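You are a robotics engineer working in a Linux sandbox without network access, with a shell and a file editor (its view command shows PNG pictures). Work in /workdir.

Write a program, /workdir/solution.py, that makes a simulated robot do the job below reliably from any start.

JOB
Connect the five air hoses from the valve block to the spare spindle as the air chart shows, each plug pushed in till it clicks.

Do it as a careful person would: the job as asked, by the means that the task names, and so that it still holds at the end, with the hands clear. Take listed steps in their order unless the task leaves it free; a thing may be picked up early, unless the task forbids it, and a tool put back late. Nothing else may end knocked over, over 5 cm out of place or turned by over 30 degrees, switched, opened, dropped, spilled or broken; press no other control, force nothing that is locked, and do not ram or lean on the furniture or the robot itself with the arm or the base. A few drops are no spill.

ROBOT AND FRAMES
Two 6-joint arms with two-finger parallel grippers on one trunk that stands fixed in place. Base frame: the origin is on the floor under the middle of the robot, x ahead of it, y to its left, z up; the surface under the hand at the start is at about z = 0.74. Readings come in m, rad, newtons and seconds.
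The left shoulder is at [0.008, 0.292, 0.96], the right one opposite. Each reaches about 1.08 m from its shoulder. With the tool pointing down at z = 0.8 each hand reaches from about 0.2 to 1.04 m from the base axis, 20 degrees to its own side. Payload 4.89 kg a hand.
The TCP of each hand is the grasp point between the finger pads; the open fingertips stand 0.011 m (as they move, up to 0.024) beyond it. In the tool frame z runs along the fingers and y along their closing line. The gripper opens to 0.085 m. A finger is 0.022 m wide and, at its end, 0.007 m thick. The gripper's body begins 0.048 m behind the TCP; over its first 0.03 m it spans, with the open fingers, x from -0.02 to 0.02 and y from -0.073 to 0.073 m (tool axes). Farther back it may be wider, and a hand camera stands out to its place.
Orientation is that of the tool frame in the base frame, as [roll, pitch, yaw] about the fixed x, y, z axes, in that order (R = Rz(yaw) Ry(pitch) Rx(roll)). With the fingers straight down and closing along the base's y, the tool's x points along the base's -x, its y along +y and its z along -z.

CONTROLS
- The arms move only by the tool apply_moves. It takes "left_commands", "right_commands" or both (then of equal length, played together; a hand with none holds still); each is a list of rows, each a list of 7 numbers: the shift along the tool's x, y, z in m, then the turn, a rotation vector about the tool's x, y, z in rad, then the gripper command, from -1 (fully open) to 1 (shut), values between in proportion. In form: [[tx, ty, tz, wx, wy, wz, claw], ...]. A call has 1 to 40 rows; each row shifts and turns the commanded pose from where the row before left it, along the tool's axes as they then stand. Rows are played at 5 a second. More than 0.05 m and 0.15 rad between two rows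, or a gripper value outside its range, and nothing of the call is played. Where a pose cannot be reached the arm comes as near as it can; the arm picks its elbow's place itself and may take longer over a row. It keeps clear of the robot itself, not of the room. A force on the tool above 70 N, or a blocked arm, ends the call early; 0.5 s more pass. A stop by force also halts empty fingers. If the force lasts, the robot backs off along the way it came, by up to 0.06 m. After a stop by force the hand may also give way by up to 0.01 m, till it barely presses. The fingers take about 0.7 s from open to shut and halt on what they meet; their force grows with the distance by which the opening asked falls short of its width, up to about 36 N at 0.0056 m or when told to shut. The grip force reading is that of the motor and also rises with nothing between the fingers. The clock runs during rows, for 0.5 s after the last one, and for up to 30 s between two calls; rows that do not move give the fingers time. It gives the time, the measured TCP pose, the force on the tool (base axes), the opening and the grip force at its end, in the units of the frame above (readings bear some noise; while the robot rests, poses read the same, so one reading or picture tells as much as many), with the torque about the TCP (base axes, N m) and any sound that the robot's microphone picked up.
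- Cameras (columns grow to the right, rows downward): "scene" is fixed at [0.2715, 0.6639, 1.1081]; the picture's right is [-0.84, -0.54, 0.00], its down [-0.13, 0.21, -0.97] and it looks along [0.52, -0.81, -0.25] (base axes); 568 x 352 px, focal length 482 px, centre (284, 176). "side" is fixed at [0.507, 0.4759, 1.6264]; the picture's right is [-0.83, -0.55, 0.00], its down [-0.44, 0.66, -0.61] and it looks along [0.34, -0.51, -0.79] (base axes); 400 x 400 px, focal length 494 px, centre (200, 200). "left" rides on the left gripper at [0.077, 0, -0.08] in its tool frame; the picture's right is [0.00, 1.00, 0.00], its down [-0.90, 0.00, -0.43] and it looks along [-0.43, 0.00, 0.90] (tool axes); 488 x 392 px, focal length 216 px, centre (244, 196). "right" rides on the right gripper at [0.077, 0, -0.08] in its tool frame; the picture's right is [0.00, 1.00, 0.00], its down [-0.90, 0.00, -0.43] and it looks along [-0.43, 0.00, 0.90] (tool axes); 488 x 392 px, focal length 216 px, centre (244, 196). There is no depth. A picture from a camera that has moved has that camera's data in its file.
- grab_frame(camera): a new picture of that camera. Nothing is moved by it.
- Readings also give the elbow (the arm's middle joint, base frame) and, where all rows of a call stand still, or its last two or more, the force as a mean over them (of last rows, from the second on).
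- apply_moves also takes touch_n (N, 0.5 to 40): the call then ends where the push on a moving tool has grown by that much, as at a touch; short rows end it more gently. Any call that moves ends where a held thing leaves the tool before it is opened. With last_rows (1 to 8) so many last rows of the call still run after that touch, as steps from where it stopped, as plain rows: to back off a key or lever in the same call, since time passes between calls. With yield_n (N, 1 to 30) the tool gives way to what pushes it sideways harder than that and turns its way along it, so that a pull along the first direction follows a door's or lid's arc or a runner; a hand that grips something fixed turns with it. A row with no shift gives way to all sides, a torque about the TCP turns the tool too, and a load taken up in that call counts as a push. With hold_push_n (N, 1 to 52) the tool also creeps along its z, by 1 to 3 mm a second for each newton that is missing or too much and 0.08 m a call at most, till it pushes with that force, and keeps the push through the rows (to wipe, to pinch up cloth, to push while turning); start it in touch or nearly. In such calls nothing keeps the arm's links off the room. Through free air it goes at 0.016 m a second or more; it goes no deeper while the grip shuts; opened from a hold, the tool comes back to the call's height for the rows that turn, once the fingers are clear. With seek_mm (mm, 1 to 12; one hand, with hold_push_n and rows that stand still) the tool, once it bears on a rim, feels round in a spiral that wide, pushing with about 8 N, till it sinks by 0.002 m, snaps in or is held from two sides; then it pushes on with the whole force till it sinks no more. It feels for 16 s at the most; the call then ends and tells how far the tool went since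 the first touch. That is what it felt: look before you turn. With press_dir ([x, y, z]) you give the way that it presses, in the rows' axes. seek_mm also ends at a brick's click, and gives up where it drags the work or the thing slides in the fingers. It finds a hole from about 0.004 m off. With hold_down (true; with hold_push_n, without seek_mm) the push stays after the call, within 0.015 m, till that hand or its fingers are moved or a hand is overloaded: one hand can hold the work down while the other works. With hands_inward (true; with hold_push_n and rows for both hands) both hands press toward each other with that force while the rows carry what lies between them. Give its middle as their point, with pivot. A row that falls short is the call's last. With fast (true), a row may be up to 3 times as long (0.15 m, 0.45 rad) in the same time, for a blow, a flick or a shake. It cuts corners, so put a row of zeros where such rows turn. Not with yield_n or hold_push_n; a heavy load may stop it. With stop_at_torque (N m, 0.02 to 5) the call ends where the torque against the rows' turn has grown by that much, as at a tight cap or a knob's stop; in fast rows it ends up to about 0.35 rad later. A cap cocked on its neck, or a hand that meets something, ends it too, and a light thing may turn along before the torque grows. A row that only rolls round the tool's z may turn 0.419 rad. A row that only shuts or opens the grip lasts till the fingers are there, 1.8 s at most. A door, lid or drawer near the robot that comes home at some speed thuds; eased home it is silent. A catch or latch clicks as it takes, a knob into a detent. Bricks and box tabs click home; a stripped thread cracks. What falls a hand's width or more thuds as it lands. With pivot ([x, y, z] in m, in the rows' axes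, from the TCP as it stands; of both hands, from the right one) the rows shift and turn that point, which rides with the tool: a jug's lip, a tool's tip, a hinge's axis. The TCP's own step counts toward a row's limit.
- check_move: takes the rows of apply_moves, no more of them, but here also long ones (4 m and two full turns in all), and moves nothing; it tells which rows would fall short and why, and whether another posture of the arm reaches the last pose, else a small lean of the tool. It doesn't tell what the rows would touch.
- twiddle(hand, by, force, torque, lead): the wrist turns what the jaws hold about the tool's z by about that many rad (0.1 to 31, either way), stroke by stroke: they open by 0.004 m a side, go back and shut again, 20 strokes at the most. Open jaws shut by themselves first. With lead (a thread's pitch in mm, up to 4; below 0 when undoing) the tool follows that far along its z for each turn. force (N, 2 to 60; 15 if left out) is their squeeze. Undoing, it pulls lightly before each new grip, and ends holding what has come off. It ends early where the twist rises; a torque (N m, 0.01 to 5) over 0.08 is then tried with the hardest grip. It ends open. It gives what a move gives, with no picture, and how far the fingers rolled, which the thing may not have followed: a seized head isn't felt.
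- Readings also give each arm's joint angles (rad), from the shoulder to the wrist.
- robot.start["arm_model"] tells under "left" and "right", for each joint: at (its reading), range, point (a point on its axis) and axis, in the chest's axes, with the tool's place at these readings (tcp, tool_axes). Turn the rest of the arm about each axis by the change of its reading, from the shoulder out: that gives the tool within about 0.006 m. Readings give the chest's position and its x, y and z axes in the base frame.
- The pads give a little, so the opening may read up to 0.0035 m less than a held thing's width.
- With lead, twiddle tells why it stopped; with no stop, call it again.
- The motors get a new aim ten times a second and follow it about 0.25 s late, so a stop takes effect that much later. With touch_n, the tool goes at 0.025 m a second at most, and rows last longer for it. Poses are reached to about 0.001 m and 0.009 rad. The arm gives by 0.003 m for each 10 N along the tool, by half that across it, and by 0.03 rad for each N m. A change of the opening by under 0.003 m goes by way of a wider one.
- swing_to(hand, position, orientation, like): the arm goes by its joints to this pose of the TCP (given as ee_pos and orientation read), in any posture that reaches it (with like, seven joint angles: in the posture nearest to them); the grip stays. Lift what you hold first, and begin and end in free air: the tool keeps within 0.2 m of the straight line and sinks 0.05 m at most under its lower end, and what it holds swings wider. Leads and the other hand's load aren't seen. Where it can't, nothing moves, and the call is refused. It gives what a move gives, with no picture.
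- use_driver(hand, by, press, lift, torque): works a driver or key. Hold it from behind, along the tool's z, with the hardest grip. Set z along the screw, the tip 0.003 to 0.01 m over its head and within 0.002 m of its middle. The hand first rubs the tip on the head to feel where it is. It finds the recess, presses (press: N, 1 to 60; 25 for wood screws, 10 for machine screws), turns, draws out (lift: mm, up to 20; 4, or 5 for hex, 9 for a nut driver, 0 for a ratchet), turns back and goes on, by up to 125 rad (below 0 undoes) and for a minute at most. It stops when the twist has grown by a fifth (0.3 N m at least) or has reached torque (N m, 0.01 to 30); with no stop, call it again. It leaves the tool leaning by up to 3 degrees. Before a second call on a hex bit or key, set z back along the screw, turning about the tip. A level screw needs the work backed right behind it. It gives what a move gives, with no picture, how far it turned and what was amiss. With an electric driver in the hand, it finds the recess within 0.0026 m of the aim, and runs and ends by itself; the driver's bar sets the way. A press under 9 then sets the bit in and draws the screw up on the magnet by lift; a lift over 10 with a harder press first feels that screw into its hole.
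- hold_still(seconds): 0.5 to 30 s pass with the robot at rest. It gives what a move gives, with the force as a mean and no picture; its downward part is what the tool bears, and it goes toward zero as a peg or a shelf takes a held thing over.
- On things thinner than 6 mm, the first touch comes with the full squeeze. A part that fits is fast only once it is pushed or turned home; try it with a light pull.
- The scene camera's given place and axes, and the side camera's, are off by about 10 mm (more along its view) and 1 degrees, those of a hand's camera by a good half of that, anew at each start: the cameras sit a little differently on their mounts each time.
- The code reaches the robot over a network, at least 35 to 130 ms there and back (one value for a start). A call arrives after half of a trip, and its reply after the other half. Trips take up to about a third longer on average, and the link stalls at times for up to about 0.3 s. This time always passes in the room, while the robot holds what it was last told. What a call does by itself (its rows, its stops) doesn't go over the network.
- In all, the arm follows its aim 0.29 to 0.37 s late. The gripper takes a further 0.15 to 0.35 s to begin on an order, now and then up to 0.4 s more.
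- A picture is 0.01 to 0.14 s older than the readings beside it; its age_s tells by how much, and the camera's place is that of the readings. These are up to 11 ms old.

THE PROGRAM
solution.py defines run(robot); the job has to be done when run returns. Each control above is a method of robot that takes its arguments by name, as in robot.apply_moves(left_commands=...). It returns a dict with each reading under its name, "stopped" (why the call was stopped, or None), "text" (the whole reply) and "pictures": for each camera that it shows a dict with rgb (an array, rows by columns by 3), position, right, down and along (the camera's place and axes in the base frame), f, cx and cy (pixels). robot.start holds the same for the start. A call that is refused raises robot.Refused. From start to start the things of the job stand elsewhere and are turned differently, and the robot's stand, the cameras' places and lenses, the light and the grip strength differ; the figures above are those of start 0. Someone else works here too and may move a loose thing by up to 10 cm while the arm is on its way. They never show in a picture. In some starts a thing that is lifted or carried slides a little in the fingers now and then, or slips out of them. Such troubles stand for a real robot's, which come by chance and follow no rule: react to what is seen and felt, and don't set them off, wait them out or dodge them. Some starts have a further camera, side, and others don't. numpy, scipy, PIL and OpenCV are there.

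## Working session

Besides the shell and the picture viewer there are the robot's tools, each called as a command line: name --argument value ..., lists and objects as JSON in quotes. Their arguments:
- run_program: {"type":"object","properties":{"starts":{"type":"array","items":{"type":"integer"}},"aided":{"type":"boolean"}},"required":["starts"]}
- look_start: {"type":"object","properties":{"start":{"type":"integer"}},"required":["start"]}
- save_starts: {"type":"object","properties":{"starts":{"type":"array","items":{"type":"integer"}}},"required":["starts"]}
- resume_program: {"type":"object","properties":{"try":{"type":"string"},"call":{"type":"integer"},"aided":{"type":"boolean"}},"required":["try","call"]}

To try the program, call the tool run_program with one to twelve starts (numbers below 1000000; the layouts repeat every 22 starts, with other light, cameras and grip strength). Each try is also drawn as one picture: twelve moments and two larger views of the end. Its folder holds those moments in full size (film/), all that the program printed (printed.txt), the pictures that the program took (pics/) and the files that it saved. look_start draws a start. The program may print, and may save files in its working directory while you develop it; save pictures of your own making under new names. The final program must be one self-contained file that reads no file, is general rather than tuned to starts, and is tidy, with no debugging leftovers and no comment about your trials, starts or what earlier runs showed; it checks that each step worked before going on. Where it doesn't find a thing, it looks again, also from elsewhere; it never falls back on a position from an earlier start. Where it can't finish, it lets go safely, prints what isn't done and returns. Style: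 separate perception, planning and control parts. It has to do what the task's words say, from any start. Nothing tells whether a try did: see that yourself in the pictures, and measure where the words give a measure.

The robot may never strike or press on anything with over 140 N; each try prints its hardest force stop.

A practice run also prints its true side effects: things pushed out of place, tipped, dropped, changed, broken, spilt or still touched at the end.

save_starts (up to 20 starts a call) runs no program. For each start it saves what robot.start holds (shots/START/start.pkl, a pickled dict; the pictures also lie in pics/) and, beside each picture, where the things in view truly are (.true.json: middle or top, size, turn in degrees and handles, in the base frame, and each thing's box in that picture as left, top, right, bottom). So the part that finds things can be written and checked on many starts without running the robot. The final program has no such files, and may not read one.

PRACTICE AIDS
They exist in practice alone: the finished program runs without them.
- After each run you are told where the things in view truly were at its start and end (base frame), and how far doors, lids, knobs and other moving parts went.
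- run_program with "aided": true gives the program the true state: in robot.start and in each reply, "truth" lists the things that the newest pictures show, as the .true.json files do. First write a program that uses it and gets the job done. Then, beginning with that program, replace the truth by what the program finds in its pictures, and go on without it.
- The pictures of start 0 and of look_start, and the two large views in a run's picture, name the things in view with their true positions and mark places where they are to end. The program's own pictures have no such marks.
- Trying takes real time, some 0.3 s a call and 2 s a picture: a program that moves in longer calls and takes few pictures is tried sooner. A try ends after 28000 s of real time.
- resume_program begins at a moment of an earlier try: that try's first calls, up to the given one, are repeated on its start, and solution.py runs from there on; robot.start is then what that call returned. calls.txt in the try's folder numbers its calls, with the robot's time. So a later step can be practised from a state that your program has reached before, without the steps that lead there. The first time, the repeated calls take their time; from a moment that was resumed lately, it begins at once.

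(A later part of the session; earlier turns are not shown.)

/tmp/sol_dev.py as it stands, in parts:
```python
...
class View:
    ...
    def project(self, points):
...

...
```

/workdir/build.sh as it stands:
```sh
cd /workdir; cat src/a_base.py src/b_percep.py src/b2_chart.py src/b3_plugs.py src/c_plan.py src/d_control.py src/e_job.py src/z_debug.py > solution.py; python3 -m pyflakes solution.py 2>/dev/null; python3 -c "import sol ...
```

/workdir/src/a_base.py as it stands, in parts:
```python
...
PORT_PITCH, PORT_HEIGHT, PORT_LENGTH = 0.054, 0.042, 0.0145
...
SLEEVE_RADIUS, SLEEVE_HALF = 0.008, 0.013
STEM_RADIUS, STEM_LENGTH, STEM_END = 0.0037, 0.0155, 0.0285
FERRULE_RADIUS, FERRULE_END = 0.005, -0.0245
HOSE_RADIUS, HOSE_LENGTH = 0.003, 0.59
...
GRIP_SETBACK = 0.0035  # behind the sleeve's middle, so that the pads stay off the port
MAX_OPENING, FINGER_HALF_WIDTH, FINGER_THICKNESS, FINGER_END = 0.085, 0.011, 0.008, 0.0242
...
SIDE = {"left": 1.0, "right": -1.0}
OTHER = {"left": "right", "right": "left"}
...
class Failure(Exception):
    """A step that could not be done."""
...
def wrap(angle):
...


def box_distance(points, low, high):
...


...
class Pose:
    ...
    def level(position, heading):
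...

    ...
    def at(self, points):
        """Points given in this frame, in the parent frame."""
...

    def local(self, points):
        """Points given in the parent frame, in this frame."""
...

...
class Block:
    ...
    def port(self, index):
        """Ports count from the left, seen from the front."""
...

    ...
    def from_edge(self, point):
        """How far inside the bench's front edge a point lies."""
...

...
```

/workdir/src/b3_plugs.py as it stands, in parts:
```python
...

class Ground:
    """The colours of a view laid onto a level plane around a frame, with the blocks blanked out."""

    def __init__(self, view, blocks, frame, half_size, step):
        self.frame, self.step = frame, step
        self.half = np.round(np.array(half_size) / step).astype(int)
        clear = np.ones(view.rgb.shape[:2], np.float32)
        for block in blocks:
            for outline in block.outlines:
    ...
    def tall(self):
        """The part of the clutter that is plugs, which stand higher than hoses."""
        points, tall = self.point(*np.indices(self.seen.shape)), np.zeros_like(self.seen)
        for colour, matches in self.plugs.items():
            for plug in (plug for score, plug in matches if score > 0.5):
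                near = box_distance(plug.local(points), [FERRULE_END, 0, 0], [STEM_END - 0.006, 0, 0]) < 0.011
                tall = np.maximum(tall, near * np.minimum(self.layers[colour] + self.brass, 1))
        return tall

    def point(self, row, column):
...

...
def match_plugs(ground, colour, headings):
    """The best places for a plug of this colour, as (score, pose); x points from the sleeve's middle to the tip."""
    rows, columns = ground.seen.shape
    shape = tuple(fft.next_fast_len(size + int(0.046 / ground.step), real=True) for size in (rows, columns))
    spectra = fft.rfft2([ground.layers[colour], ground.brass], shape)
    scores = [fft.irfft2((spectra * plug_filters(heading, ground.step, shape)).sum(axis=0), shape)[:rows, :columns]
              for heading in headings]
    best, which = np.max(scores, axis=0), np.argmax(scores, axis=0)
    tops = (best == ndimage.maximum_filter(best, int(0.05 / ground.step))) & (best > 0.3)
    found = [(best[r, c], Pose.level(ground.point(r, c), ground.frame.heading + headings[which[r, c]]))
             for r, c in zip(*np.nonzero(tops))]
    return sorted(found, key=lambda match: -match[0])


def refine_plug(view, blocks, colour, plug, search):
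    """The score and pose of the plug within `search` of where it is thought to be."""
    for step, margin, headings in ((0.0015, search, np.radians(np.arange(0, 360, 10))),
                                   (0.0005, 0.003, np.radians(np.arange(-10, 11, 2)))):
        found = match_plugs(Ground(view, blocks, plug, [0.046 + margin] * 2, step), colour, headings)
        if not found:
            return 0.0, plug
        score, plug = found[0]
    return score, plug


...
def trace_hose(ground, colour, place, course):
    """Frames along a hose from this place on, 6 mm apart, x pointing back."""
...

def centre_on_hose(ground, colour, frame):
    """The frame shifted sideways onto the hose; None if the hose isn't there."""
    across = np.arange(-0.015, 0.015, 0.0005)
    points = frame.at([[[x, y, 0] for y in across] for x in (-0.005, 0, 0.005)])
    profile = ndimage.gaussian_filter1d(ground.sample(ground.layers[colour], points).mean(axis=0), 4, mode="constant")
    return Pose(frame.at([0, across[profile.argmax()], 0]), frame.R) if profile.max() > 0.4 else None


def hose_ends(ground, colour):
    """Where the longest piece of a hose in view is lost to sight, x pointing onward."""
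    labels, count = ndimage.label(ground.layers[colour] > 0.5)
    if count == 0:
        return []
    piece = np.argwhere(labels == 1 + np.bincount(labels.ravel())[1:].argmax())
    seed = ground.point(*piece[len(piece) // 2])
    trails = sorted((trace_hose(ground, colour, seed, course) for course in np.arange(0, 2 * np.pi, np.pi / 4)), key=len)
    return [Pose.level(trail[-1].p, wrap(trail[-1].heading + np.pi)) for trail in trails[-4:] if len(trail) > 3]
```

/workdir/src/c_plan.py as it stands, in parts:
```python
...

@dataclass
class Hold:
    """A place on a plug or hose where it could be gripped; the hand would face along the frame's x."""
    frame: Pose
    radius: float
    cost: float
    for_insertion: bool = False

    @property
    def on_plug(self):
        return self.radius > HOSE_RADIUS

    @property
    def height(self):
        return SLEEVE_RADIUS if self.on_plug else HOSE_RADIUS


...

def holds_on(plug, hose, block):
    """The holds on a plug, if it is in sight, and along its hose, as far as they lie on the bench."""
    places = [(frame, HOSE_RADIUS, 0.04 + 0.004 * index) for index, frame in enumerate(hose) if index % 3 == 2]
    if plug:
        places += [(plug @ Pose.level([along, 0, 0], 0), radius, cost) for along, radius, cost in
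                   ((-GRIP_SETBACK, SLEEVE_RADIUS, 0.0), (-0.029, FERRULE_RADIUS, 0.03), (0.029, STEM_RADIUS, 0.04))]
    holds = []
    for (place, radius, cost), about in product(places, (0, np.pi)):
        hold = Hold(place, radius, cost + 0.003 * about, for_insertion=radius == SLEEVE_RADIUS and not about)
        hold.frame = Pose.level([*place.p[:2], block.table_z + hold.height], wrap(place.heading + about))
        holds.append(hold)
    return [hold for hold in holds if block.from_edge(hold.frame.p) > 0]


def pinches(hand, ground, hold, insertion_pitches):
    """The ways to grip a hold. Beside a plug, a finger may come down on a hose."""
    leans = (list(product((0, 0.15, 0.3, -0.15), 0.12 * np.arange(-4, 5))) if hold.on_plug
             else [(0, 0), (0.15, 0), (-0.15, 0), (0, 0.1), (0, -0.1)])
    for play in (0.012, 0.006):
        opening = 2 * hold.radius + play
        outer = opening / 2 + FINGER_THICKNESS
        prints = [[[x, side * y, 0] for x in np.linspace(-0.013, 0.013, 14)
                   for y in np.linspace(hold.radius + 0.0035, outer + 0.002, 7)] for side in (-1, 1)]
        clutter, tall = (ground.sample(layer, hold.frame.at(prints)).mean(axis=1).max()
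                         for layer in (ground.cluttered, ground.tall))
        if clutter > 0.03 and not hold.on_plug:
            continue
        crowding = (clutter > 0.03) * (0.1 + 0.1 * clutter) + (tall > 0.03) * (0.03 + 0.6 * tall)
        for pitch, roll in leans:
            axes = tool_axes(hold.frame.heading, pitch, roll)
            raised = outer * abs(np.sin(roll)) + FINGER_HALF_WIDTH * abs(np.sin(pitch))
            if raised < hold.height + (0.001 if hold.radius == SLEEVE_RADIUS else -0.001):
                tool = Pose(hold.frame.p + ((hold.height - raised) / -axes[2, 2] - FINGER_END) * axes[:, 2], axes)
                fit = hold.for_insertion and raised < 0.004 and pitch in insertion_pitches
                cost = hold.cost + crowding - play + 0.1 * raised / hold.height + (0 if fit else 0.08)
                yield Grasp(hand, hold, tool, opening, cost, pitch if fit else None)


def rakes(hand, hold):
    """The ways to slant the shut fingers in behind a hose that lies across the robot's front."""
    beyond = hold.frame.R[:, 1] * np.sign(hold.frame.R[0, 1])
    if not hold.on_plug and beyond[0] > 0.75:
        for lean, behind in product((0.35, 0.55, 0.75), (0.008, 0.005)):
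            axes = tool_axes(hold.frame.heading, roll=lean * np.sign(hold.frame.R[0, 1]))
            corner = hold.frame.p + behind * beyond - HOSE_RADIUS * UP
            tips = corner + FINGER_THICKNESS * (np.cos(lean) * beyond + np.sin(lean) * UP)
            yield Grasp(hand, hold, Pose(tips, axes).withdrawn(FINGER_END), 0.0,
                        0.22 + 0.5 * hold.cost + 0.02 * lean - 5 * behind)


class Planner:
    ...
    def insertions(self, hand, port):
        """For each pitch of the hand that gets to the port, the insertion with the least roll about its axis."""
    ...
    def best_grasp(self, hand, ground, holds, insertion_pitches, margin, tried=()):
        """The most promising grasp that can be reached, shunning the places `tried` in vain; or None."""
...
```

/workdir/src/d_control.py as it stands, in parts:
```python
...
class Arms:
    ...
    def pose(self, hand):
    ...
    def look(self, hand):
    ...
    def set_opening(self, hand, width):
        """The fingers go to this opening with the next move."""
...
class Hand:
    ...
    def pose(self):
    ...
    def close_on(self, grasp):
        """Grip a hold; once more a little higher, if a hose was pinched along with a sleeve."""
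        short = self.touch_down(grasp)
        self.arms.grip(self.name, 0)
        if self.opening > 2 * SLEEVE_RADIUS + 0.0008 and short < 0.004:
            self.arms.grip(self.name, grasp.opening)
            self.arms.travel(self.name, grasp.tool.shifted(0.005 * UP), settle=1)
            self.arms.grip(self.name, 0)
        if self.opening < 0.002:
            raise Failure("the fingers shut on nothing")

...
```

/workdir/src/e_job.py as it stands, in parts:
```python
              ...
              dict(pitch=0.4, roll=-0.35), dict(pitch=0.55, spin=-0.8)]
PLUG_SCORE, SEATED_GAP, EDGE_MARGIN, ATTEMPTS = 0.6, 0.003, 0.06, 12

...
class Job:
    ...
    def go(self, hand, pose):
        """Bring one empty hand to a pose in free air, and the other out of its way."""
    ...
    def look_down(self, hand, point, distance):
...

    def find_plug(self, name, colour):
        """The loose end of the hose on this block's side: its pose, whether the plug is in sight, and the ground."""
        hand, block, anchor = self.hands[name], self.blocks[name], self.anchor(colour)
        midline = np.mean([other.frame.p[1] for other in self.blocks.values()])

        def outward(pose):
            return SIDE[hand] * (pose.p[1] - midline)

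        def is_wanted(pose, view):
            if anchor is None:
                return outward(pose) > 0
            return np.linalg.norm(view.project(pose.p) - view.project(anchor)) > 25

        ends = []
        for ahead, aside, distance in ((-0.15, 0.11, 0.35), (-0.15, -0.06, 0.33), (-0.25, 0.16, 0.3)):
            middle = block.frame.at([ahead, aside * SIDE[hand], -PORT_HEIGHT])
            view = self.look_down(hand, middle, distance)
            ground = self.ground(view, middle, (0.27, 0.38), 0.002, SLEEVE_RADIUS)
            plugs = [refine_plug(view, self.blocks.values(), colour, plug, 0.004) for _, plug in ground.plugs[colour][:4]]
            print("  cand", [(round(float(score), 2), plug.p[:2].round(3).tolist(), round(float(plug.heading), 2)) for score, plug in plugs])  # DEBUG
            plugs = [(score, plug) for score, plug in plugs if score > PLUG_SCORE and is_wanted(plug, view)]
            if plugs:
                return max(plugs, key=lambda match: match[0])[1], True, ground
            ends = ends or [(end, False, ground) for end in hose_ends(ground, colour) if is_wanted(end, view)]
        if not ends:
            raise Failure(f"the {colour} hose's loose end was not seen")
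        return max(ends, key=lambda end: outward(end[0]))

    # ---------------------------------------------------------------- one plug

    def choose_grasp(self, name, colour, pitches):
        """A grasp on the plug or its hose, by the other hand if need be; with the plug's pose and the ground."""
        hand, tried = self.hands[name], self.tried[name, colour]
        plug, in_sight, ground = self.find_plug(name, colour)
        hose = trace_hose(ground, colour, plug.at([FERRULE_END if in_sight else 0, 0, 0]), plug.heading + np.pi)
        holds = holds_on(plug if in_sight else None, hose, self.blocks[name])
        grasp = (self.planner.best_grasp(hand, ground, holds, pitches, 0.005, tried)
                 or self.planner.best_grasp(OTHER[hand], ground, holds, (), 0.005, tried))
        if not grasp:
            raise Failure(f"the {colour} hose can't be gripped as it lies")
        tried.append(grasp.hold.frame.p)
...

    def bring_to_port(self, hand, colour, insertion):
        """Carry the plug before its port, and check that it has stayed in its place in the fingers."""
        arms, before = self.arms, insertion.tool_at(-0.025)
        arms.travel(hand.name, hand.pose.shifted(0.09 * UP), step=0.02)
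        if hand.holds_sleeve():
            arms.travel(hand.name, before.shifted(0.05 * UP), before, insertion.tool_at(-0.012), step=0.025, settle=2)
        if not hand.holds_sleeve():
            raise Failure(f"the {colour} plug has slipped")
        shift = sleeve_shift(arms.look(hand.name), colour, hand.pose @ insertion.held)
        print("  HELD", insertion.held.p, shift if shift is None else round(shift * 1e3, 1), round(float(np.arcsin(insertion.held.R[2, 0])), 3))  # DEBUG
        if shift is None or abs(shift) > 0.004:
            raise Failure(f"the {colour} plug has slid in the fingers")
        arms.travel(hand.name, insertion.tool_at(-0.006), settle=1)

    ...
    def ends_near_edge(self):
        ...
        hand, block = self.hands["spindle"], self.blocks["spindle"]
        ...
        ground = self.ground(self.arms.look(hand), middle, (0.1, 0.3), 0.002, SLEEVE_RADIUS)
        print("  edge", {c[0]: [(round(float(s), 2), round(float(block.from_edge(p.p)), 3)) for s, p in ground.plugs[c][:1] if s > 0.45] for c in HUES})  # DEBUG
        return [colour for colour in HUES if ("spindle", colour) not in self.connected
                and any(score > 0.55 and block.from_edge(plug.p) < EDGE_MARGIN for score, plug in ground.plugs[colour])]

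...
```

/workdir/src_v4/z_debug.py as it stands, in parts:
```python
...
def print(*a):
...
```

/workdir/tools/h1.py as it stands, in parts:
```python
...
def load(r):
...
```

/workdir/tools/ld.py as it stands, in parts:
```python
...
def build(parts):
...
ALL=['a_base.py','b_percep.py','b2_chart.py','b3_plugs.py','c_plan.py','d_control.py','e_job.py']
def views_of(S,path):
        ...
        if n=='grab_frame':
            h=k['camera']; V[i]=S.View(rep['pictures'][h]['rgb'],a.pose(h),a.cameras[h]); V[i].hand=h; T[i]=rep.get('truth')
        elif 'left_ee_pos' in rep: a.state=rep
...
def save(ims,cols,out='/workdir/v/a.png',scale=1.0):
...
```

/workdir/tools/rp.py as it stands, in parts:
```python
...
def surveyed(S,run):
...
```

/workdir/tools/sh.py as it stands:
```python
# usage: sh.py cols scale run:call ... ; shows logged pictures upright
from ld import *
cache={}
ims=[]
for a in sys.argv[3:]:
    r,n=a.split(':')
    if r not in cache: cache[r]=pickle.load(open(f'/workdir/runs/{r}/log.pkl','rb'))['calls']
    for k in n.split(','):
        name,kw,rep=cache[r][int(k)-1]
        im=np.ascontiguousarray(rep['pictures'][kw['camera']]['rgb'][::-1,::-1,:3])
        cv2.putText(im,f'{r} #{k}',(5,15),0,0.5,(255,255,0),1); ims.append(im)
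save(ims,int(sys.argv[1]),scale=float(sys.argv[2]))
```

```bash
cd /workdir && awk '/#141 /,/#166 /' runs/016_start55/debug.txt | cut -c1-200 | sed 's/"stopped in row.*/STOP/'; echo; awk '/#230 /,/#236 /' runs/016_start55/debug.txt | cut -c1-200| sed 's/"stopped in row.*/STOP/'; echo;  awk '/#172 /,/#195 /' runs/016_start61/debug.txt | cut -c1-200| sed 's/"stopped in row.*/STOP/'
```

```text
     #141 grab_frame {'camera': 'right'}
  cand [(0.81, [0.676, -0.238], -1.2), (0.39, [0.617, -0.004], 1.54)]
     #142 t=261.4 r n=10 [0.6733, -0.2345, 0.8752] w 0.0852 F [0.0, 0.2, -0.7]  
     #143 grab_frame {'camera': 'right'}
  close 0.85 [ 0.0015 -0.      0.    ] 0.0
  grasp r [ 0.676 -0.236] [ 0.  0. -1.] h -1.2 r 0.008 o 28 cost 0.18 fit 0
     #144 t=263.5 r n=5 [0.6753, -0.2357, 0.8187] w 0.028 F [-0.7, 0.5, 0.0]  
     #145 t=266.8 r n=12 [0.6769, -0.2374, 0.7638] w 0.028 F [-0.1, 0.1, 0.6] {'touch_n': 4} [STOP
  short -0.0004
     #146 t=267.8 r n=1 [0.6748, -0.2363, 0.7638] w 0.028 F [-0.4, -0.1, 0.5]  
     #147 t=269.5 r n=1 [0.6748, -0.2364, 0.7643] w 0.0154 F [0.2, 0.3, 0.7]  
     #148 t=272.1 r n=5 [0.6749, -0.2348, 0.8538] w 0.0154 F [-0.4, -0.3, 0.0]  
     #149 t=275.8 r n=15 [0.8314, -0.1511, 0.7992] w 0.0154 F [0.9, -1.0, -0.2]  
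     #150 grab_frame {'camera': 'right'}
  HELD [-0.0037  0.      0.0161] 4.0 0.0
     #151 t=277.2 r n=2 [0.8379, -0.1511, 0.7979] w 0.0154 F [0.6, 0.1, -0.4]  
     #152 t=279.0 r n=10 [0.8474, -0.1508, 0.797] w 0.0154 F [-0.3, 0.7, 0.1] {'touch_n': 6} [STOP
  depth 0.0038 False [ 0.0038  0.     -0.0009]
  depth 0.0038 False [ 0.0038  0.     -0.0009]
     #153 t=287.4 r n=5 [0.8617, -0.1502, 0.8033] w 0.0154 F [-1.5, -0.6, 1.9] {'seek_mm': 7, 'hold_push_n': 25} ['the right tool went since the first touch: [0.0142, 0.0006, 0.006]', 'stopped in row 
  depth 0.0179 False [0.0179 0.0007 0.0048]
     #154 t=291.7 r n=18 [0.864, -0.1495, 0.8012] w 0.0154 F [-23.4, -0.6, 1.7] {'pivot': [-0.027200375778180193, 0.0, 0.016080040853494012], 'hold_push_n': 25} 
  depth 0.0199 False [0.0199 0.0017 0.0023]
     #155 t=292.6 r n=1 [0.8636, -0.1499, 0.8015] w 0.0154 F [-3.7, 1.0, -1.3]  
Trying again: the blue plug did not click in.
     #156 t=294.4 r n=1 [0.8636, -0.15, 0.8015] w 0.0253 F [-0.1, -0.3, -0.1]  
     #157 t=296.9 r n=9 [0.8252, -0.1493, 0.9008] w 0.0253 F [-0.2, 0.0, -0.6]  
PLUG spindle blue 1
     #158 t=298.8 r n=3 [0.8632, -0.2, 0.959] w 0.0851 F [-0.7, -0.5, 0.3]  
     #159 grab_frame {'camera': 'right'}
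  gaps {'blue': None}
     #160 t=300.3 r n=3 [0.8632, -0.2599, 0.9584] w 0.0851 F [-0.7, 0.4, 0.4]  
     #161 grab_frame {'camera': 'right'}
  gaps {'blue': None}
     #162 t=302.1 r n=4 [0.7644, -0.3058, 1.0068] w 0.0851 F [0.6, -0.1, 0.4]  
     #163 grab_frame {'camera': 'right'}
  cand [(0.81, [0.832, -0.202], -0.63), (0.39, [0.663, 0.022], 1.61), (0.81, [0.832, -0.202], -0.63)]
     #164 t=305.2 r n=6 [0.8141, -0.1897, 0.874] w 0.0851 F [0.4, -0.7, -0.4]  
     #165 grab_frame {'camera': 'right'}
  close 0.84 [ 0.0005 -0.      0.    ] 0.0
  grasp r [ 0.83 -0.2 ] [ 0.  0. -1.] h -0.63 r 0.008 o 22 cost -0.01 fit 0
     #166 t=307.4 r n=5 [0.83, -0.2016, 0.8194] w 0.0215 F [0.3, 0.5, -1.2]  

     #230 grab_frame {'camera': 'right'}
  close 0.89 [-0.      0.0005  0.    ] 0.0
  grasp r [ 0.844 -0.359] [ 0.1   0.06 -0.99] h -1.01 r 0.008 o 28 cost 0.02 fit 0
     #231 t=423.4 r n=5 [0.839, -0.3628, 0.8211] w 0.0282 F [0.2, -0.3, 0.3]  
     #232 t=426.4 r n=12 [0.8437, -0.3599, 0.7737] w 0.0282 F [0.1, 0.5, 0.5] {'touch_n': 4} [STOP
  short 0.007
     #233 t=427.3 r n=1 [0.8434, -0.3599, 0.7748] w 0.0282 F [-1.9, 0.2, 0.7]  
     #234 t=429.0 r n=1 [0.8439, -0.3597, 0.7789] w 0.0001 F [-1.6, 0.5, 8.0]  
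Trying again: the fingers shut on nothing.
     #235 t=430.8 r n=1 [0.8438, -0.3598, 0.7791] w 0.0101 F [-0.2, 0.5, 0.1]  
     #236 t=433.5 r n=10 [0.8004, -0.3616, 0.896] w 0.0101 F [0.6, 0.1, -0.2]  

     #172 grab_frame {'camera': 'right'}
  close 0.84 [0.0025 0.     0.    ] 0.0
  grasp r [ 0.658 -0.312] [ 0.  0. -1.] h -1.31 r 0.008 o 28 cost 0.1 fit 0
     #173 t=316.8 r n=5 [0.6581, -0.3115, 0.8187] w 0.028 F [-0.3, 0.1, -0.3]  
     #174 t=320.1 r n=12 [0.6588, -0.312, 0.7637] w 0.028 F [-0.4, -0.2, 1.0] {'touch_n': 4} [STOP
  short -0.0003
     #175 t=321.1 r n=1 [0.6588, -0.312, 0.7638] w 0.028 F [-0.3, -0.6, 0.4]  
     #176 t=322.6 r n=1 [0.6585, -0.312, 0.7643] w 0.0156 F [-0.2, 0.3, -0.6]  
     #177 t=324.3 r n=5 [0.6586, -0.3128, 0.8544] w 0.0156 F [-0.3, -0.5, -0.9]  
     #178 t=328.3 r n=16 [0.8321, -0.2006, 0.7986] w 0.0156 F [-0.7, -0.4, -0.2]  
     #179 grab_frame {'camera': 'right'}
  HELD [-0.0032 -0.      0.0166] 3.2 0.0
     #180 t=329.6 r n=2 [0.8381, -0.2013, 0.7985] w 0.0156 F [0.1, 0.1, -0.4]  
     #181 t=331.2 r n=10 [0.846, -0.2012, 0.7983] w 0.0156 F [-1.1, -0.6, -1.3] {'touch_n': 6} [STOP
  depth 0.0018 False [ 0.0018 -0.0002 -0.    ]
  depth 0.0018 False [ 0.0018 -0.0002 -0.    ]
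     #182 t=340.5 r n=5 [0.8617, -0.1987, 0.8028] w 0.0156 F [-2.3, -0.5, 1.1] {'seek_mm': 7, 'hold_push_n': 25} ['the right tool went since the first touch: [0.0153, 0.0023, 0.0045]', 'stopped in row
  depth 0.0172 False [0.0172 0.0023 0.0039]
     #183 t=344.9 r n=18 [0.8621, -0.1977, 0.8032] w 0.0156 F [-22.9, 0.6, 3.8] {'pivot': [-0.02674433157346776, 0.0, 0.01658630501924623], 'hold_push_n': 25} 
  depth 0.0173 False [0.0173 0.0032 0.0037]
     #184 t=345.8 r n=1 [0.8616, -0.198, 0.8026] w 0.0156 F [-5.0, 1.2, 1.4]  
Trying again: the blue plug did not click in.
     #185 t=347.6 r n=1 [0.8615, -0.198, 0.8026] w 0.0251 F [0.0, -0.7, -0.1]  
     #186 t=349.9 r n=8 [0.8238, -0.1985, 0.9003] w 0.0251 F [0.6, 0.5, -0.1]  
PLUG spindle blue 1
     #187 t=351.9 r n=3 [0.862, -0.2584, 0.9452] w 0.0847 F [0.8, 0.5, 0.5]  
     #188 grab_frame {'camera': 'right'}
  gaps {'blue': None}
     #189 t=353.4 r n=3 [0.8632, -0.3166, 0.9446] w 0.0847 F [-0.2, 0.4, -1.0]  
     #190 grab_frame {'camera': 'right'}
  gaps {'blue': None}
     #191 t=355.1 r n=4 [0.7661, -0.3656, 0.9929] w 0.0847 F [-0.2, 0.4, -0.5]  
     #192 grab_frame {'camera': 'right'}
  cand [(0.78, [0.817, -0.224], -0.56), (0.42, [0.67, -0.097], -1.03), (0.41, [0.651, -0.052], 1.83), (0.42, [0.711, -0.148], 2.3)]
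     #193 t=358.2 r n=6 [0.8134, -0.2209, 0.8734] w 0.0847 F [-0.3, -0.5, -1.2]  
     #194 grab_frame {'camera': 'right'}
  close 0.83 [ 0.     -0.0005  0.    ] 0.03
  grasp r [ 0.814 -0.222] [ 0.  0. -1.] h -0.52 r 0.008 o 28 cost 0.12 fit 0
     #195 t=360.3 r n=5 [0.814, -0.2235, 0.8196] w 0.0273 F [0.6, -0.6, -0.3]  
```

```bash
cd /workdir/tools && cat > crop.py <<'E'
# usage: crop.py cols scale x0,y0,x1,y1 run:call,call ...
from ld import *
x0,y0,x1,y1=map(int,sys.argv[3].split(','))
ims=[]; sc=float(sys.argv[2])
for a in sys.argv[4:]:
    r,n=a.split(':'); C=pickle.load(open(f'/workdir/runs/{r}/log.pkl','rb'))['calls']
    for k in n.split(','):
        name,kw,rep=C[int(k)-1]
        im=np.ascontiguousarray(rep['pictures'][kw['camera']]['rgb'][::-1,::-1,:3][y0:y1,x0:x1])
        im=cv2.resize(im,None,fx=sc,fy=sc,interpolation=cv2.INTER_CUBIC)
        cv2.putText(im,f'{r[4:]} #{k}',(5,15),0,0.5,(255,255,0),1); ims.append(im)
save(ims,int(sys.argv[1]))
E
grep -B1 HELD ../runs/016_start55/debug.txt | grep -v '^--' | paste - - | awk '{print $1,$(NF-1),$NF}' | tr '\n' ';'; echo; grep -B1 HELD ../runs/016_start61/debug.txt | grep -v '^--' | paste - - | awk '{print $1,$(NF-1),$NF}' | tr '\n' ';'; echo; cat ../runs/016_*/debug.txt | awk '/HELD/{h=$(NF-1); f=1; z=0} /seek_mm/&&f{match($0,/touch: \[[^]]*\]/); printf "%s %s\n",h,substr($0,RSTART+7,RLENGTH-7)}' | sort -n | paste - - - ; cat ../runs/016_*/debug.txt | awk '/HELD/{print $(NF-1)}' | sort -n | uniq -c | awk '{printf "%s:%s ",$2,$1}'
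```

```text
#46 -1.5 0.0;#63 -0.0 0.0;#80 0.5 0.0;#97 0.4 0.0;#114 -0.0 0.0;#132 -0.6 0.0;#150 4.0 0.0;#172 -0.6 0.0;#190 -1.0 0.0;#208 -0.8 0.15;#259 0.4 0.0;
#47 0.0 0.0;#64 -0.5 0.0;#81 1.0 0.0;#114 -0.5 0.0;#131 -0.5 0.0;#161 -1.3 0.0;#179 3.2 0.0;#201 0.0 0.0;#221 -0.8 0.0;#239 0.2 0.0;#257 0.6 0.0;
-1.5 [0.0108, 0.0003, 0.0007]	-1.4 [0.011, -0.0001, 0.001]	-1.4 [0.016, 0.0003, -0.0026]
-1.1 [0.0112, -0.0003, 0.0004]	-1.0 [0.0078, -0.0001, 0.0006]	-0.9 [0.0105, -0.0001, 0.0009]
-0.9 [0.0107, 0.0001, 0.0011]	-0.9 [0.0107, 0.0002, 0.0006]	-0.9 [0.011, 0.0001, 0.0013]
-0.8 [0.0069, -0.0001, 0.0006]	-0.7 [0.0111, 0.0002, 0.0011]	-0.6 [0.0112, 0.0, 0.0006]
-0.6 [0.0112, 0.0003, 0.0005]	-0.5 [0.0108, 0.0, 0.0011]	-0.5 [0.0176, -0.0005, -0.0004]
-0.4 [0.0069, 0.0001, 0.0006]	-0.4 [0.0078, 0.0006, 0.0023]	-0.4 [0.011, -0.0007, 0.001]
-0.4 [0.0114, -0.0009, 0.0007]	-0.2 [0.0162, -0.0001, -0.0037]	-0.1 [0.0108, 0.0002, 0.0009]
-0.0 [0.0076, 0.0002, 0.0012]	-0.0 [0.0164, -0.0007, -0.0009]	0.0 [0.0073, 0.0003, 0.0011]
0.1 [0.01, -0.0002, 0.0008]	0.4 [0.0107, -0.0001, 0.0005]	0.6 [0.0104, -0.0004, 0.001]
0.6 [0.0112, 0.0001, 0.0012]	0.6 [0.0164, -0.0004, -0.0013]	2.2 [0.0079, 0.0012, 0.0019]
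3.2 [0.0153, 0.0023, 0.0045]	4.0 [0.0142, 0.0006, 0.006]	
-1.6:2 -1.5:3 -1.4:3 -1.3:3 -1.2:2 -1.1:8 -1.0:3 -0.9:7 -0.8:9 -0.7:3 -0.6:12 -0.5:8 -0.4:9 -0.3:5 -0.2:1 -0.1:3 -0.0:4 0.0:2 0.1:6 0.2:5 0.3:1 0.4:6 0.5:3 0.6:6 0.7:1 0.8:1 1.0:1 1.2:1 2.2:1 3.2:1 4.0:1 
```

```bash
cd /workdir/tools && python3 crop.py 3 2.6 150,60,340,270 016_start55:150,172,132 016_start61:179,201,161
```

```text
(no output)
```

View /workdir/v/a.png

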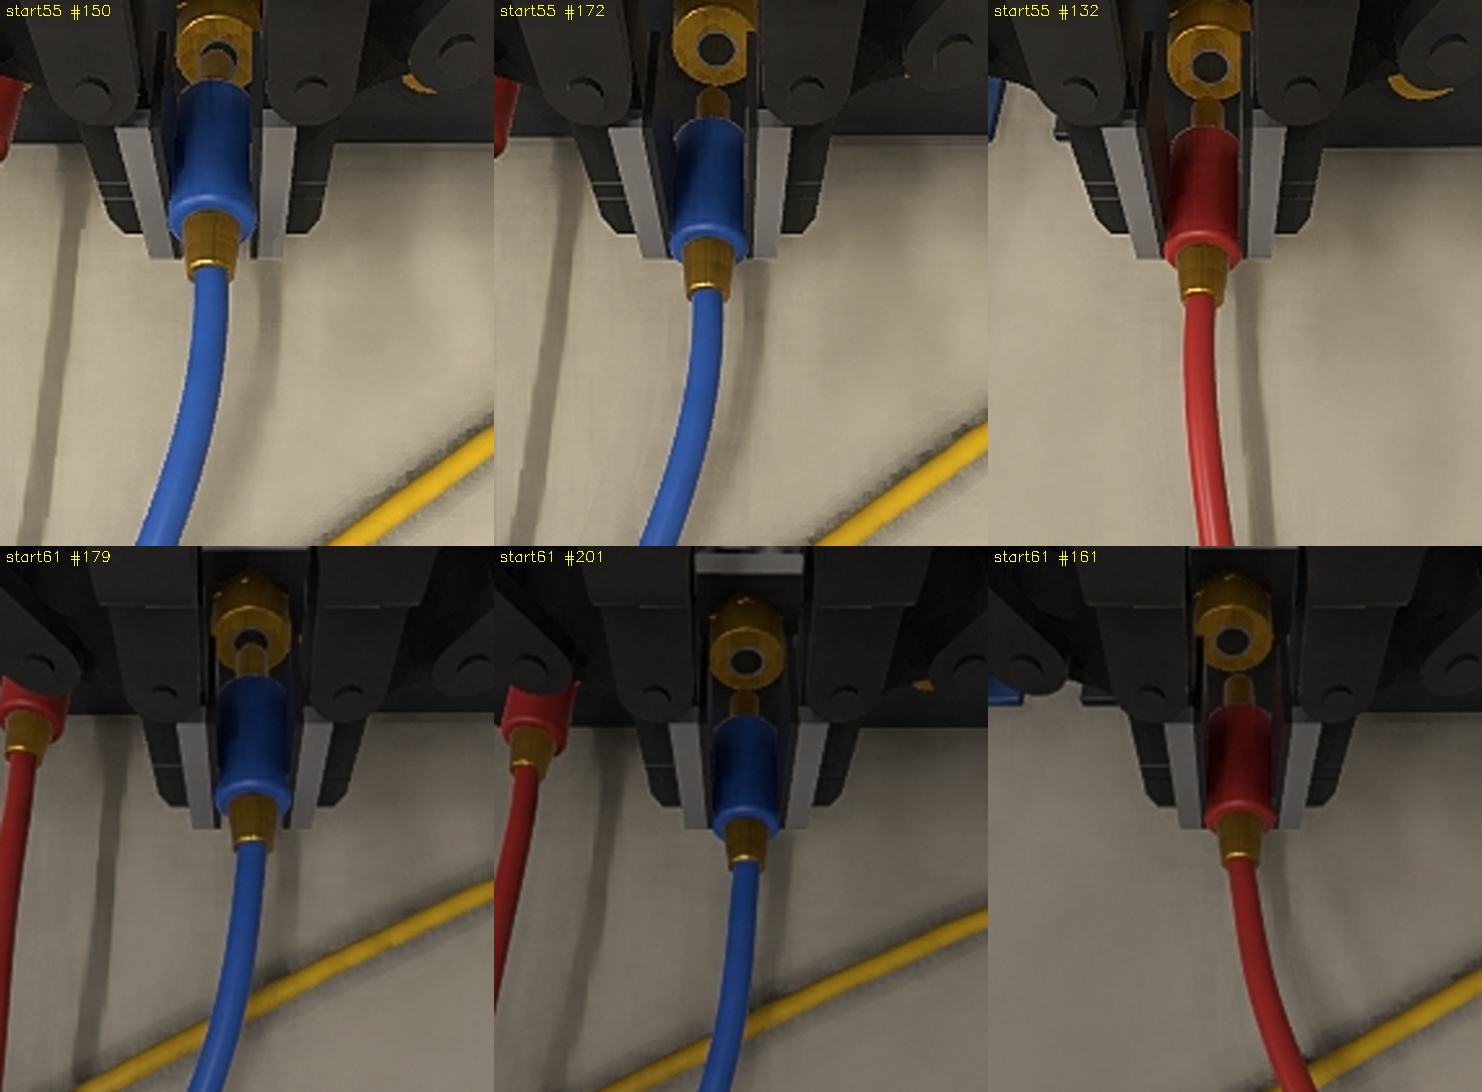

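```bash
cd /workdir/tools && for r in 55:226 52:146 52:158 65:176 65:188; do s=${r%:*}; n=${r#*:}; awk -v n="#$n " 'index($0,n){f=1} f&&/grab_frame/{printf "%s ",$1; c++} c==5{exit}' ../runs/016_start$s/debug.txt; echo " <- $r"; done
```

```text
#228 #230 #238 #240 #250  <- 55:226
#148 #150 #160 #162 #164  <- 52:146
#160 #162 #164 #166 #168  <- 52:158
#176 #178 #180 #190 #192  <- 65:176
#190 #192 #194 #196 #198  <- 65:188
```

```bash
cd /workdir/tools && python3 sh.py 3 1.08 016_start55:230 016_start52:148,160 016_start65:178,190,196
```

```text
(no output)
```

View /workdir/v/a.png

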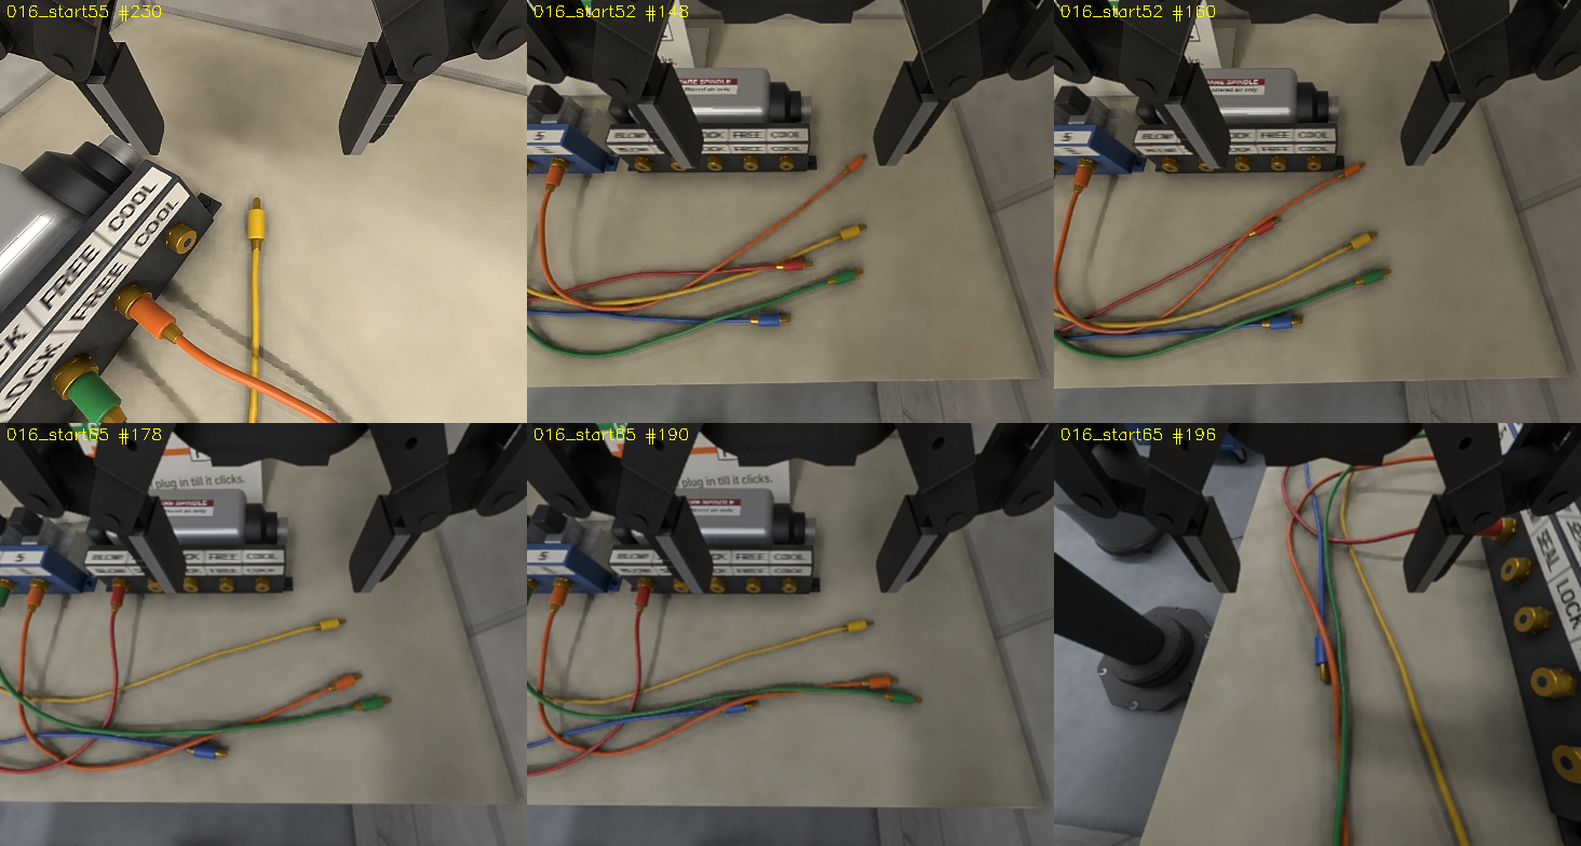

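```bash
cd /workdir && rm -rf src_v5 && cp -r src src_v5 && python3 - <<'E'
def sub(f,a,b,n=1):
    s=open(f).read(); assert s.count(a)>=1,(f,a); open(f,'w').write(s.replace(a,b) if n==0 else s.replace(a,b,n))
f='src/c_plan.py'
sub(f,'''def holds_on(plug, hose, block):
    """The holds on a plug, if it is in sight, and along its hose, as far as they lie on the bench."""
    places = [(frame, HOSE_RADIUS, 0.04 + 0.004 * index) for index, frame in enumerate(hose) if index % 3 == 2]
    if plug:
        places += [(plug @ Pose.level([along, 0, 0], 0), radius, cost) for along, radius, cost in
                   ((-GRIP_SETBACK, SLEEVE_RADIUS, 0.0), (-0.029, FERRULE_RADIUS, 0.03), (0.029, STEM_RADIUS, 0.04))]
    holds = []
    for (place, radius, cost), about in product(places, (0, np.pi)):
        hold = Hold(place, radius, cost + 0.003 * about, for_insertion=radius == SLEEVE_RADIUS and not about)
''','''def holds_on(plug, hose, block):
    """The holds on a plug, if it is in sight, and along its hose, as far as they lie on the bench."""
    places = [(frame, HOSE_RADIUS, 0.05 + 0.004 * index) for index, frame in enumerate(hose) if index % 3 == 2]
    if plug.in_sight:
        parts = ((-GRIP_SETBACK, SLEEVE_RADIUS, 0.2 * max(1 - plug.score / 0.75, 0) + 0.05 * plug.covered),
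                 (-0.029, FERRULE_RADIUS, 0.045), (0.029, STEM_RADIUS, 0.04))
        places += [(plug.pose @ Pose.level([along, 0, 0], 0), radius, cost) for along, radius, cost in parts]
    holds = []
    for (place, radius, cost), about in product(places, (0, np.pi)):
        hold = Hold(place, radius, cost + 0.003 * about, radius == SLEEVE_RADIUS and not (about or plug.covered))
''')
sub(f,'''    """The ways to grip a hold. Beside a plug, a finger may come down on a hose."""''','''    """The ways to grip a hold. Beside a plug, a finger may come down on a hose; opened wide, they take a bundle."""''')
sub(f,"    for play in (0.012, 0.006):\n","    for play, reluctance in ((0.012, 0.0), (0.006, 0.006), (0.034, 0.4)):\n")
sub(f,"crowding = (clutter > 0.03) * (0.1 + 0.1 * clutter) + (tall > 0.03) * (0.03 + 0.6 * tall)","crowding = (clutter > 0.03) * (0.04 + 0.08 * clutter) + (tall > 0.03) * (0.09 + 0.6 * tall)")
sub(f,"cost = hold.cost + crowding - play + 0.1","cost = hold.cost + crowding + reluctance + 0.1")
sub(f,"0.22 + 0.5 * hold.cost","0.23 + 0.5 * hold.cost")
f='src/b3_plugs.py'
sub(f,'''class Ground:''','''@dataclass
class Plug:
    """A loose plug and how well it was seen. With a score of 0, the pose is where its hose is lost to sight."""
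    pose: Pose
    score: float

    @property
    def in_sight(self):
        return self.score > 0.45

    @property
    def covered(self):
        return self.score < 0.62


class Ground:''')
sub(f,'''            for plug in (plug for score, plug in matches if score > 0.5):
                near = box_distance(plug.local(points)''','''            for plug in (plug for plug in matches if plug.score > 0.5):
                near = box_distance(plug.pose.local(points)''')
sub(f,'''"""The best places for a plug of this colour, as (score, pose); x points from the sleeve's middle to the tip."""''','''"""The likely plugs of this colour, the best first; x points from the sleeve's middle to the tip."""''')
sub(f,'''    found = [(best[r, c], Pose.level(ground.point(r, c), ground.frame.heading + headings[which[r, c]]))
             for r, c in zip(*np.nonzero(tops))]
    return sorted(found, key=lambda match: -match[0])
''','''    found = [Plug(Pose.level(ground.point(r, c), ground.frame.heading + headings[which[r, c]]), best[r, c])
             for r, c in zip(*np.nonzero(tops))]
    return sorted(found, key=lambda plug: -plug.score)
''')
sub(f,'''    """The score and pose of the plug within `search` of where it is thought to be."""''','''    """The plug as it is seen within `search` of where it is thought to be."""''')
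sub(f,'''Ground(view, blocks, plug, [0.046 + margin] * 2, step), colour, headings)
        if not found:
            return 0.0, plug
        score, plug = found[0]
    return score, plug
''','''Ground(view, blocks, plug.pose, [0.046 + margin] * 2, step), colour, headings)
        plug = found[0] if found else Plug(plug.pose, 0.0)
    return plug


def plug_again(view, blocks, colour, plug):
    """A plug in a closer view. If hoses hide it there, it keeps its pose; None if it has gone."""
    seen = refine_plug(view, blocks, colour, plug, 0.02)
    print("  close", round(float(seen.score), 2), plug.pose.local(seen.pose.p), round(wrap(seen.pose.heading - plug.pose.heading), 2))  # DEBUG
    if seen.in_sight and abs(wrap(seen.pose.heading - plug.pose.heading)) < 0.5:
        return seen
    sleeve = Ground(view, blocks, plug.pose, (SLEEVE_HALF, SLEEVE_RADIUS), 0.001)
    print("  hidden", sleeve.cluttered.mean(), sleeve.layers[colour].mean())  # DEBUG
    return Plug(plug.pose, 0.5) if sleeve.cluttered.mean() > 0.55 else None
''')
sub(f,'''def centre_on_hose(''','''def plug_with_hose(ground, colour, plug):
    """The plug and the frames along its hose. Which way round a covered plug lies, its hose tells."""
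    turns = (0, np.pi) if plug.in_sight and plug.covered else (0,)
    plugs = [Plug(plug.pose @ Pose.level([0, 0, 0], angle), plug.score) for angle in turns]
    hoses = [trace_hose(ground, colour, way.pose.at([FERRULE_END * way.in_sight, 0, 0]), way.pose.heading + np.pi)
             for way in plugs]
    return max(zip(plugs, hoses), key=lambda pair: len(pair[1]))


def centre_on_hose(''')
sub(f,'''    return [Pose.level(trail[-1].p, wrap(trail[-1].heading + np.pi)) for trail in trails[-4:] if len(trail) > 3]''',
'''    return [Plug(Pose.level(trail[-1].p, wrap(trail[-1].heading + np.pi)), 0.0) for trail in trails[-4:] if len(trail) > 3]''')
f='src/d_control.py'
sub(f,"if self.opening > 2 * SLEEVE_RADIUS + 0.0008 and short < 0.004:","if grasp.hold.for_insertion and self.opening > 2 * SLEEVE_RADIUS + 0.0008 and short < 0.004:")
f='src/e_job.py'
s=open(f).read()
a=s.index("    def find_plug(self"); b=s.index("    def bring_to_port(")
s=s[:a]+'''    def find_plug(self, name, colour):
        """The hose's loose plug on this block's side, or else where the hose is lost to sight; with the ground."""
        hand, block, anchor = self.hands[name], self.blocks[name], self.anchor(colour)
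        midline = np.mean([other.frame.p[1] for other in self.blocks.values()])

        def outward(plug):
            return SIDE[hand] * (plug.pose.p[1] - midline)

        def is_wanted(plug, view):
            if anchor is None:
                return outward(plug) > 0
            return np.linalg.norm(view.project(plug.pose.p) - view.project(anchor)) > 25

        found = []
        for ahead, aside, distance in ((-0.15, 0.11, 0.35), (-0.15, -0.06, 0.33), (-0.25, 0.16, 0.3)):
            middle = block.frame.at([ahead, aside * SIDE[hand], -PORT_HEIGHT])
            view = self.look_down(hand, middle, distance)
            ground = self.ground(view, middle, (0.27, 0.38), 0.002, SLEEVE_RADIUS)
            plugs = [refine_plug(view, self.blocks.values(), colour, plug, 0.004) for plug in ground.plugs[colour][:4]]
            print("  cand", [(round(float(q.score), 2), q.pose.p[:2].round(3).tolist(), round(float(q.pose.heading), 2)) for q in plugs])  # DEBUG
            plugs = [plug for plug in plugs if plug.in_sight] + ([] if found else hose_ends(ground, colour))
            found += [(plug, ground) for plug in plugs if is_wanted(plug, view)]
            if any(not plug.covered for plug, _ in found):
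                break
        if not found:
            raise Failure(f"the {colour} hose's loose end was not seen")
        return max(found, key=lambda pair: (pair[0].score, outward(pair[0])))

    # ---------------------------------------------------------------- one plug

    def choose_grasp(self, name, colour, pitches):
        """A grasp on the plug or its hose, by the other hand if need be; with the plug's pose and the ground."""
        hand, block, tried = self.hands[name], self.blocks[name], self.tried[name, colour]
        plug, ground = self.find_plug(name, colour)
        plug, hose = plug_with_hose(ground, colour, plug)
        holds = holds_on(plug, hose, block)
        rough = (self.planner.best_grasp(hand, ground, holds, pitches, 0.005, tried)
                 or self.planner.best_grasp(OTHER[hand], ground, holds, (), 0.005, tried))
        if not rough:
            raise Failure(f"the {colour} hose can't be gripped as it lies")
        plug, holds, close = self.look_closely(colour, rough, plug, block)
        grasp = self.planner.best_grasp(rough.hand, close, holds, pitches if rough.hand == hand else (), 0.003, tried)
        tried.append((grasp or rough).hold.frame.p)
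        if not grasp:
            raise Failure(f"the {colour} hose does not lie as it seemed to")
        return grasp, plug.pose, ground

    def look_closely(self, colour, grasp, plug, block):
        """Look from just above a grasp; returns the plug, the holds that are really there, and the ground."""
        self.arms.set_opening(grasp.hand, MAX_OPENING)
        self.go(grasp.hand, grasp.above)
        view, hold = self.arms.look(grasp.hand), grasp.hold
        ground = self.ground(view, hold.frame.p, (0.09, 0.09), 0.001, hold.height)
        if not hold.on_plug:
            frame = centre_on_hose(ground, colour, hold.frame)
            return plug, [replace(hold, frame=frame)] if frame else [], ground
        plug = plug_again(view, self.blocks.values(), colour, plug)
        holds = holds_on(plug, [], block) if plug else []
        return plug, [other for other in holds if np.dot(other.frame.R[:, 0], hold.frame.R[:, 0]) > 0], ground

'''+s[b:]
open(f,'w').write(s)
sub(f,"abs(shift) > 0.004:","abs(shift) > HELD_SHIFT:")
sub(f,"PLUG_SCORE, SEATED_GAP, EDGE_MARGIN, ATTEMPTS = 0.6, 0.003, 0.06, 12","HELD_SHIFT, SEATED_GAP, EDGE_MARGIN, ATTEMPTS = 0.0025, 0.003, 0.06, 12")
sub(f,"[(round(float(s), 2), round(float(block.from_edge(p.p)), 3)) for s, p in ground.plugs[c][:1] if s > 0.45]","[(round(float(q.score), 2), round(float(block.from_edge(q.pose.p)), 3)) for q in ground.plugs[c][:1] if q.score > 0.45]")
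sub(f,"any(score > 0.55 and block.from_edge(plug.p) < EDGE_MARGIN for score, plug in ground.plugs[colour])]","any(plug.score > 0.55 and block.from_edge(plug.pose.p) < EDGE_MARGIN for plug in ground.plugs[colour])]")
E
sh build.sh; cat runs/016_*/debug.txt runs/015_*/debug.txt| awk '/^  close/{print $2}' | sort -n | uniq -c | awk '{printf "%s:%s ",$2,$1}'; echo;  cat runs/016_*/debug.txt | awk '/^  cand/{gsub(/[\[(,]/,"",$2); print $2}' | sort -n | uniq -c | awk '{printf "%s:%s ",$2,$1}'
```

```text
0.38:1 0.39:1 0.41:1 0.42:4 0.43:5 0.44:13 0.45:8 0.46:2 0.47:1 0.52:1 0.57:2 0.75:4 0.76:1 0.79:1 0.8:1 0.81:3 0.82:8 0.83:13 0.84:33 0.85:35 0.86:33 0.87:22 0.88:35 0.89:17 0.9:6 
0.42:2 0.43:7 0.44:3 0.45:2 0.46:1 0.47:4 0.48:3 0.49:4 0.5:6 0.51:5 0.52:4 0.53:7 0.54:23 0.55:3 0.57:2 0.58:1 0.6:1 0.61:1 0.62:18 0.63:19 0.64:2 0.71:2 0.72:1 0.73:1 0.75:1 0.76:2 0.77:6 0.78:12 0.79:13 0.8:11 0.81:22 0.82:23 0.83:23 0.84:17 0.85:15 0.86:10 0.87:4 0.88:1 
```

```bash
cd /workdir && python3 - <<'E'
def sub(f,a,b,n=1):
    s=open(f).read(); assert s.count(a)>=1,(f,a); open(f,'w').write(s.replace(a,b) if n==0 else s.replace(a,b,n))
f='src/c_plan.py'
sub(f,"0.2 * max(1 - plug.score / 0.75, 0) + 0.05 * plug.covered),\n                 (-0.029","0.08 * plug.covered), (-0.029")
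sub(f,"(-0.029, FERRULE_RADIUS, 0.045), (0.029","(-0.029, FERRULE_RADIUS, 0.045),\n                 (0.029")
f='src/b3_plugs.py'
sub(f,"self.score < 0.62","self.score < 0.65")
sub(f,'''    if seen.in_sight and abs(wrap(seen.pose.heading - plug.pose.heading)) < 0.5:
        return seen
''','''    if not seen.covered:
        return seen if abs(np.sin(seen.pose.heading - plug.pose.heading)) < 0.5 else None
''')
E
sh build.sh; cd tools; cat > q4.py <<'E'
from rp import *
S=build(ALL)
for run,ks,kc,c,taken in (('016_start62',(186,188,190),192,'green',(0,1)),('016_start52',(160,),162,'red',()),('016_start65',(190,192,194),196,'blue',(0,))):
    J,V,L=surveyed(S,run); b=J.blocks['spindle']
    J.planner.taken_ports=[b.port(i) for i in taken]+[J.blocks['valve'].port(i) for i in range(5)]
    ins=J.planner.insertions('right',J.port('spindle',c))
    for k in ks:
        v=V[k]; g=J.ground(v,b.frame.at([-0.15,-0.11,-0.042]),(0.27,0.38),0.002,0.008)
        pl=S.refine_plug(v,J.blocks.values(),c,g.plugs[c][0],0.004)
        pl,hose=S.plug_with_hose(g,c,pl)
        G=J.planner.best_grasp('right',g,S.holds_on(pl,hose,b),ins,0.005)
        print(run,k,round(pl.score,2),pl.pose.p,round(pl.pose.heading,2),len(hose),G and (G.hold.frame.p,G.hold.radius,G.opening,round(G.cost,2)))
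    p2=S.plug_again(V[kc],J.blocks.values(),c,pl)
    if p2:
        g2=J.ground(V[kc],pl.pose.p,(0.09,0.09),0.001,0.008)
        G=J.planner.best_grasp('right',g2,S.holds_on(p2,[],b),ins,0.003)
        print('  ->',G and (G.hold.frame.p,G.hold.radius,G.opening,round(G.cost,2)))
E
python3 q4.py
```

```text
016_start62 186 0.57 [ 0.772 -0.191  0.748] -0.75 18 (array([ 0.751, -0.171,  0.748]), 0.005, 0.022, np.float64(0.18))Traceback (most recent call last):
  File "/workdir/tools/q4.py", line 9, in <module>
    pl=S.refine_plug(v,J.blocks.values(),c,g.plugs[c][0],0.004)
                                           ~~~~~~~~~~^^^
IndexError: list index out of range
```

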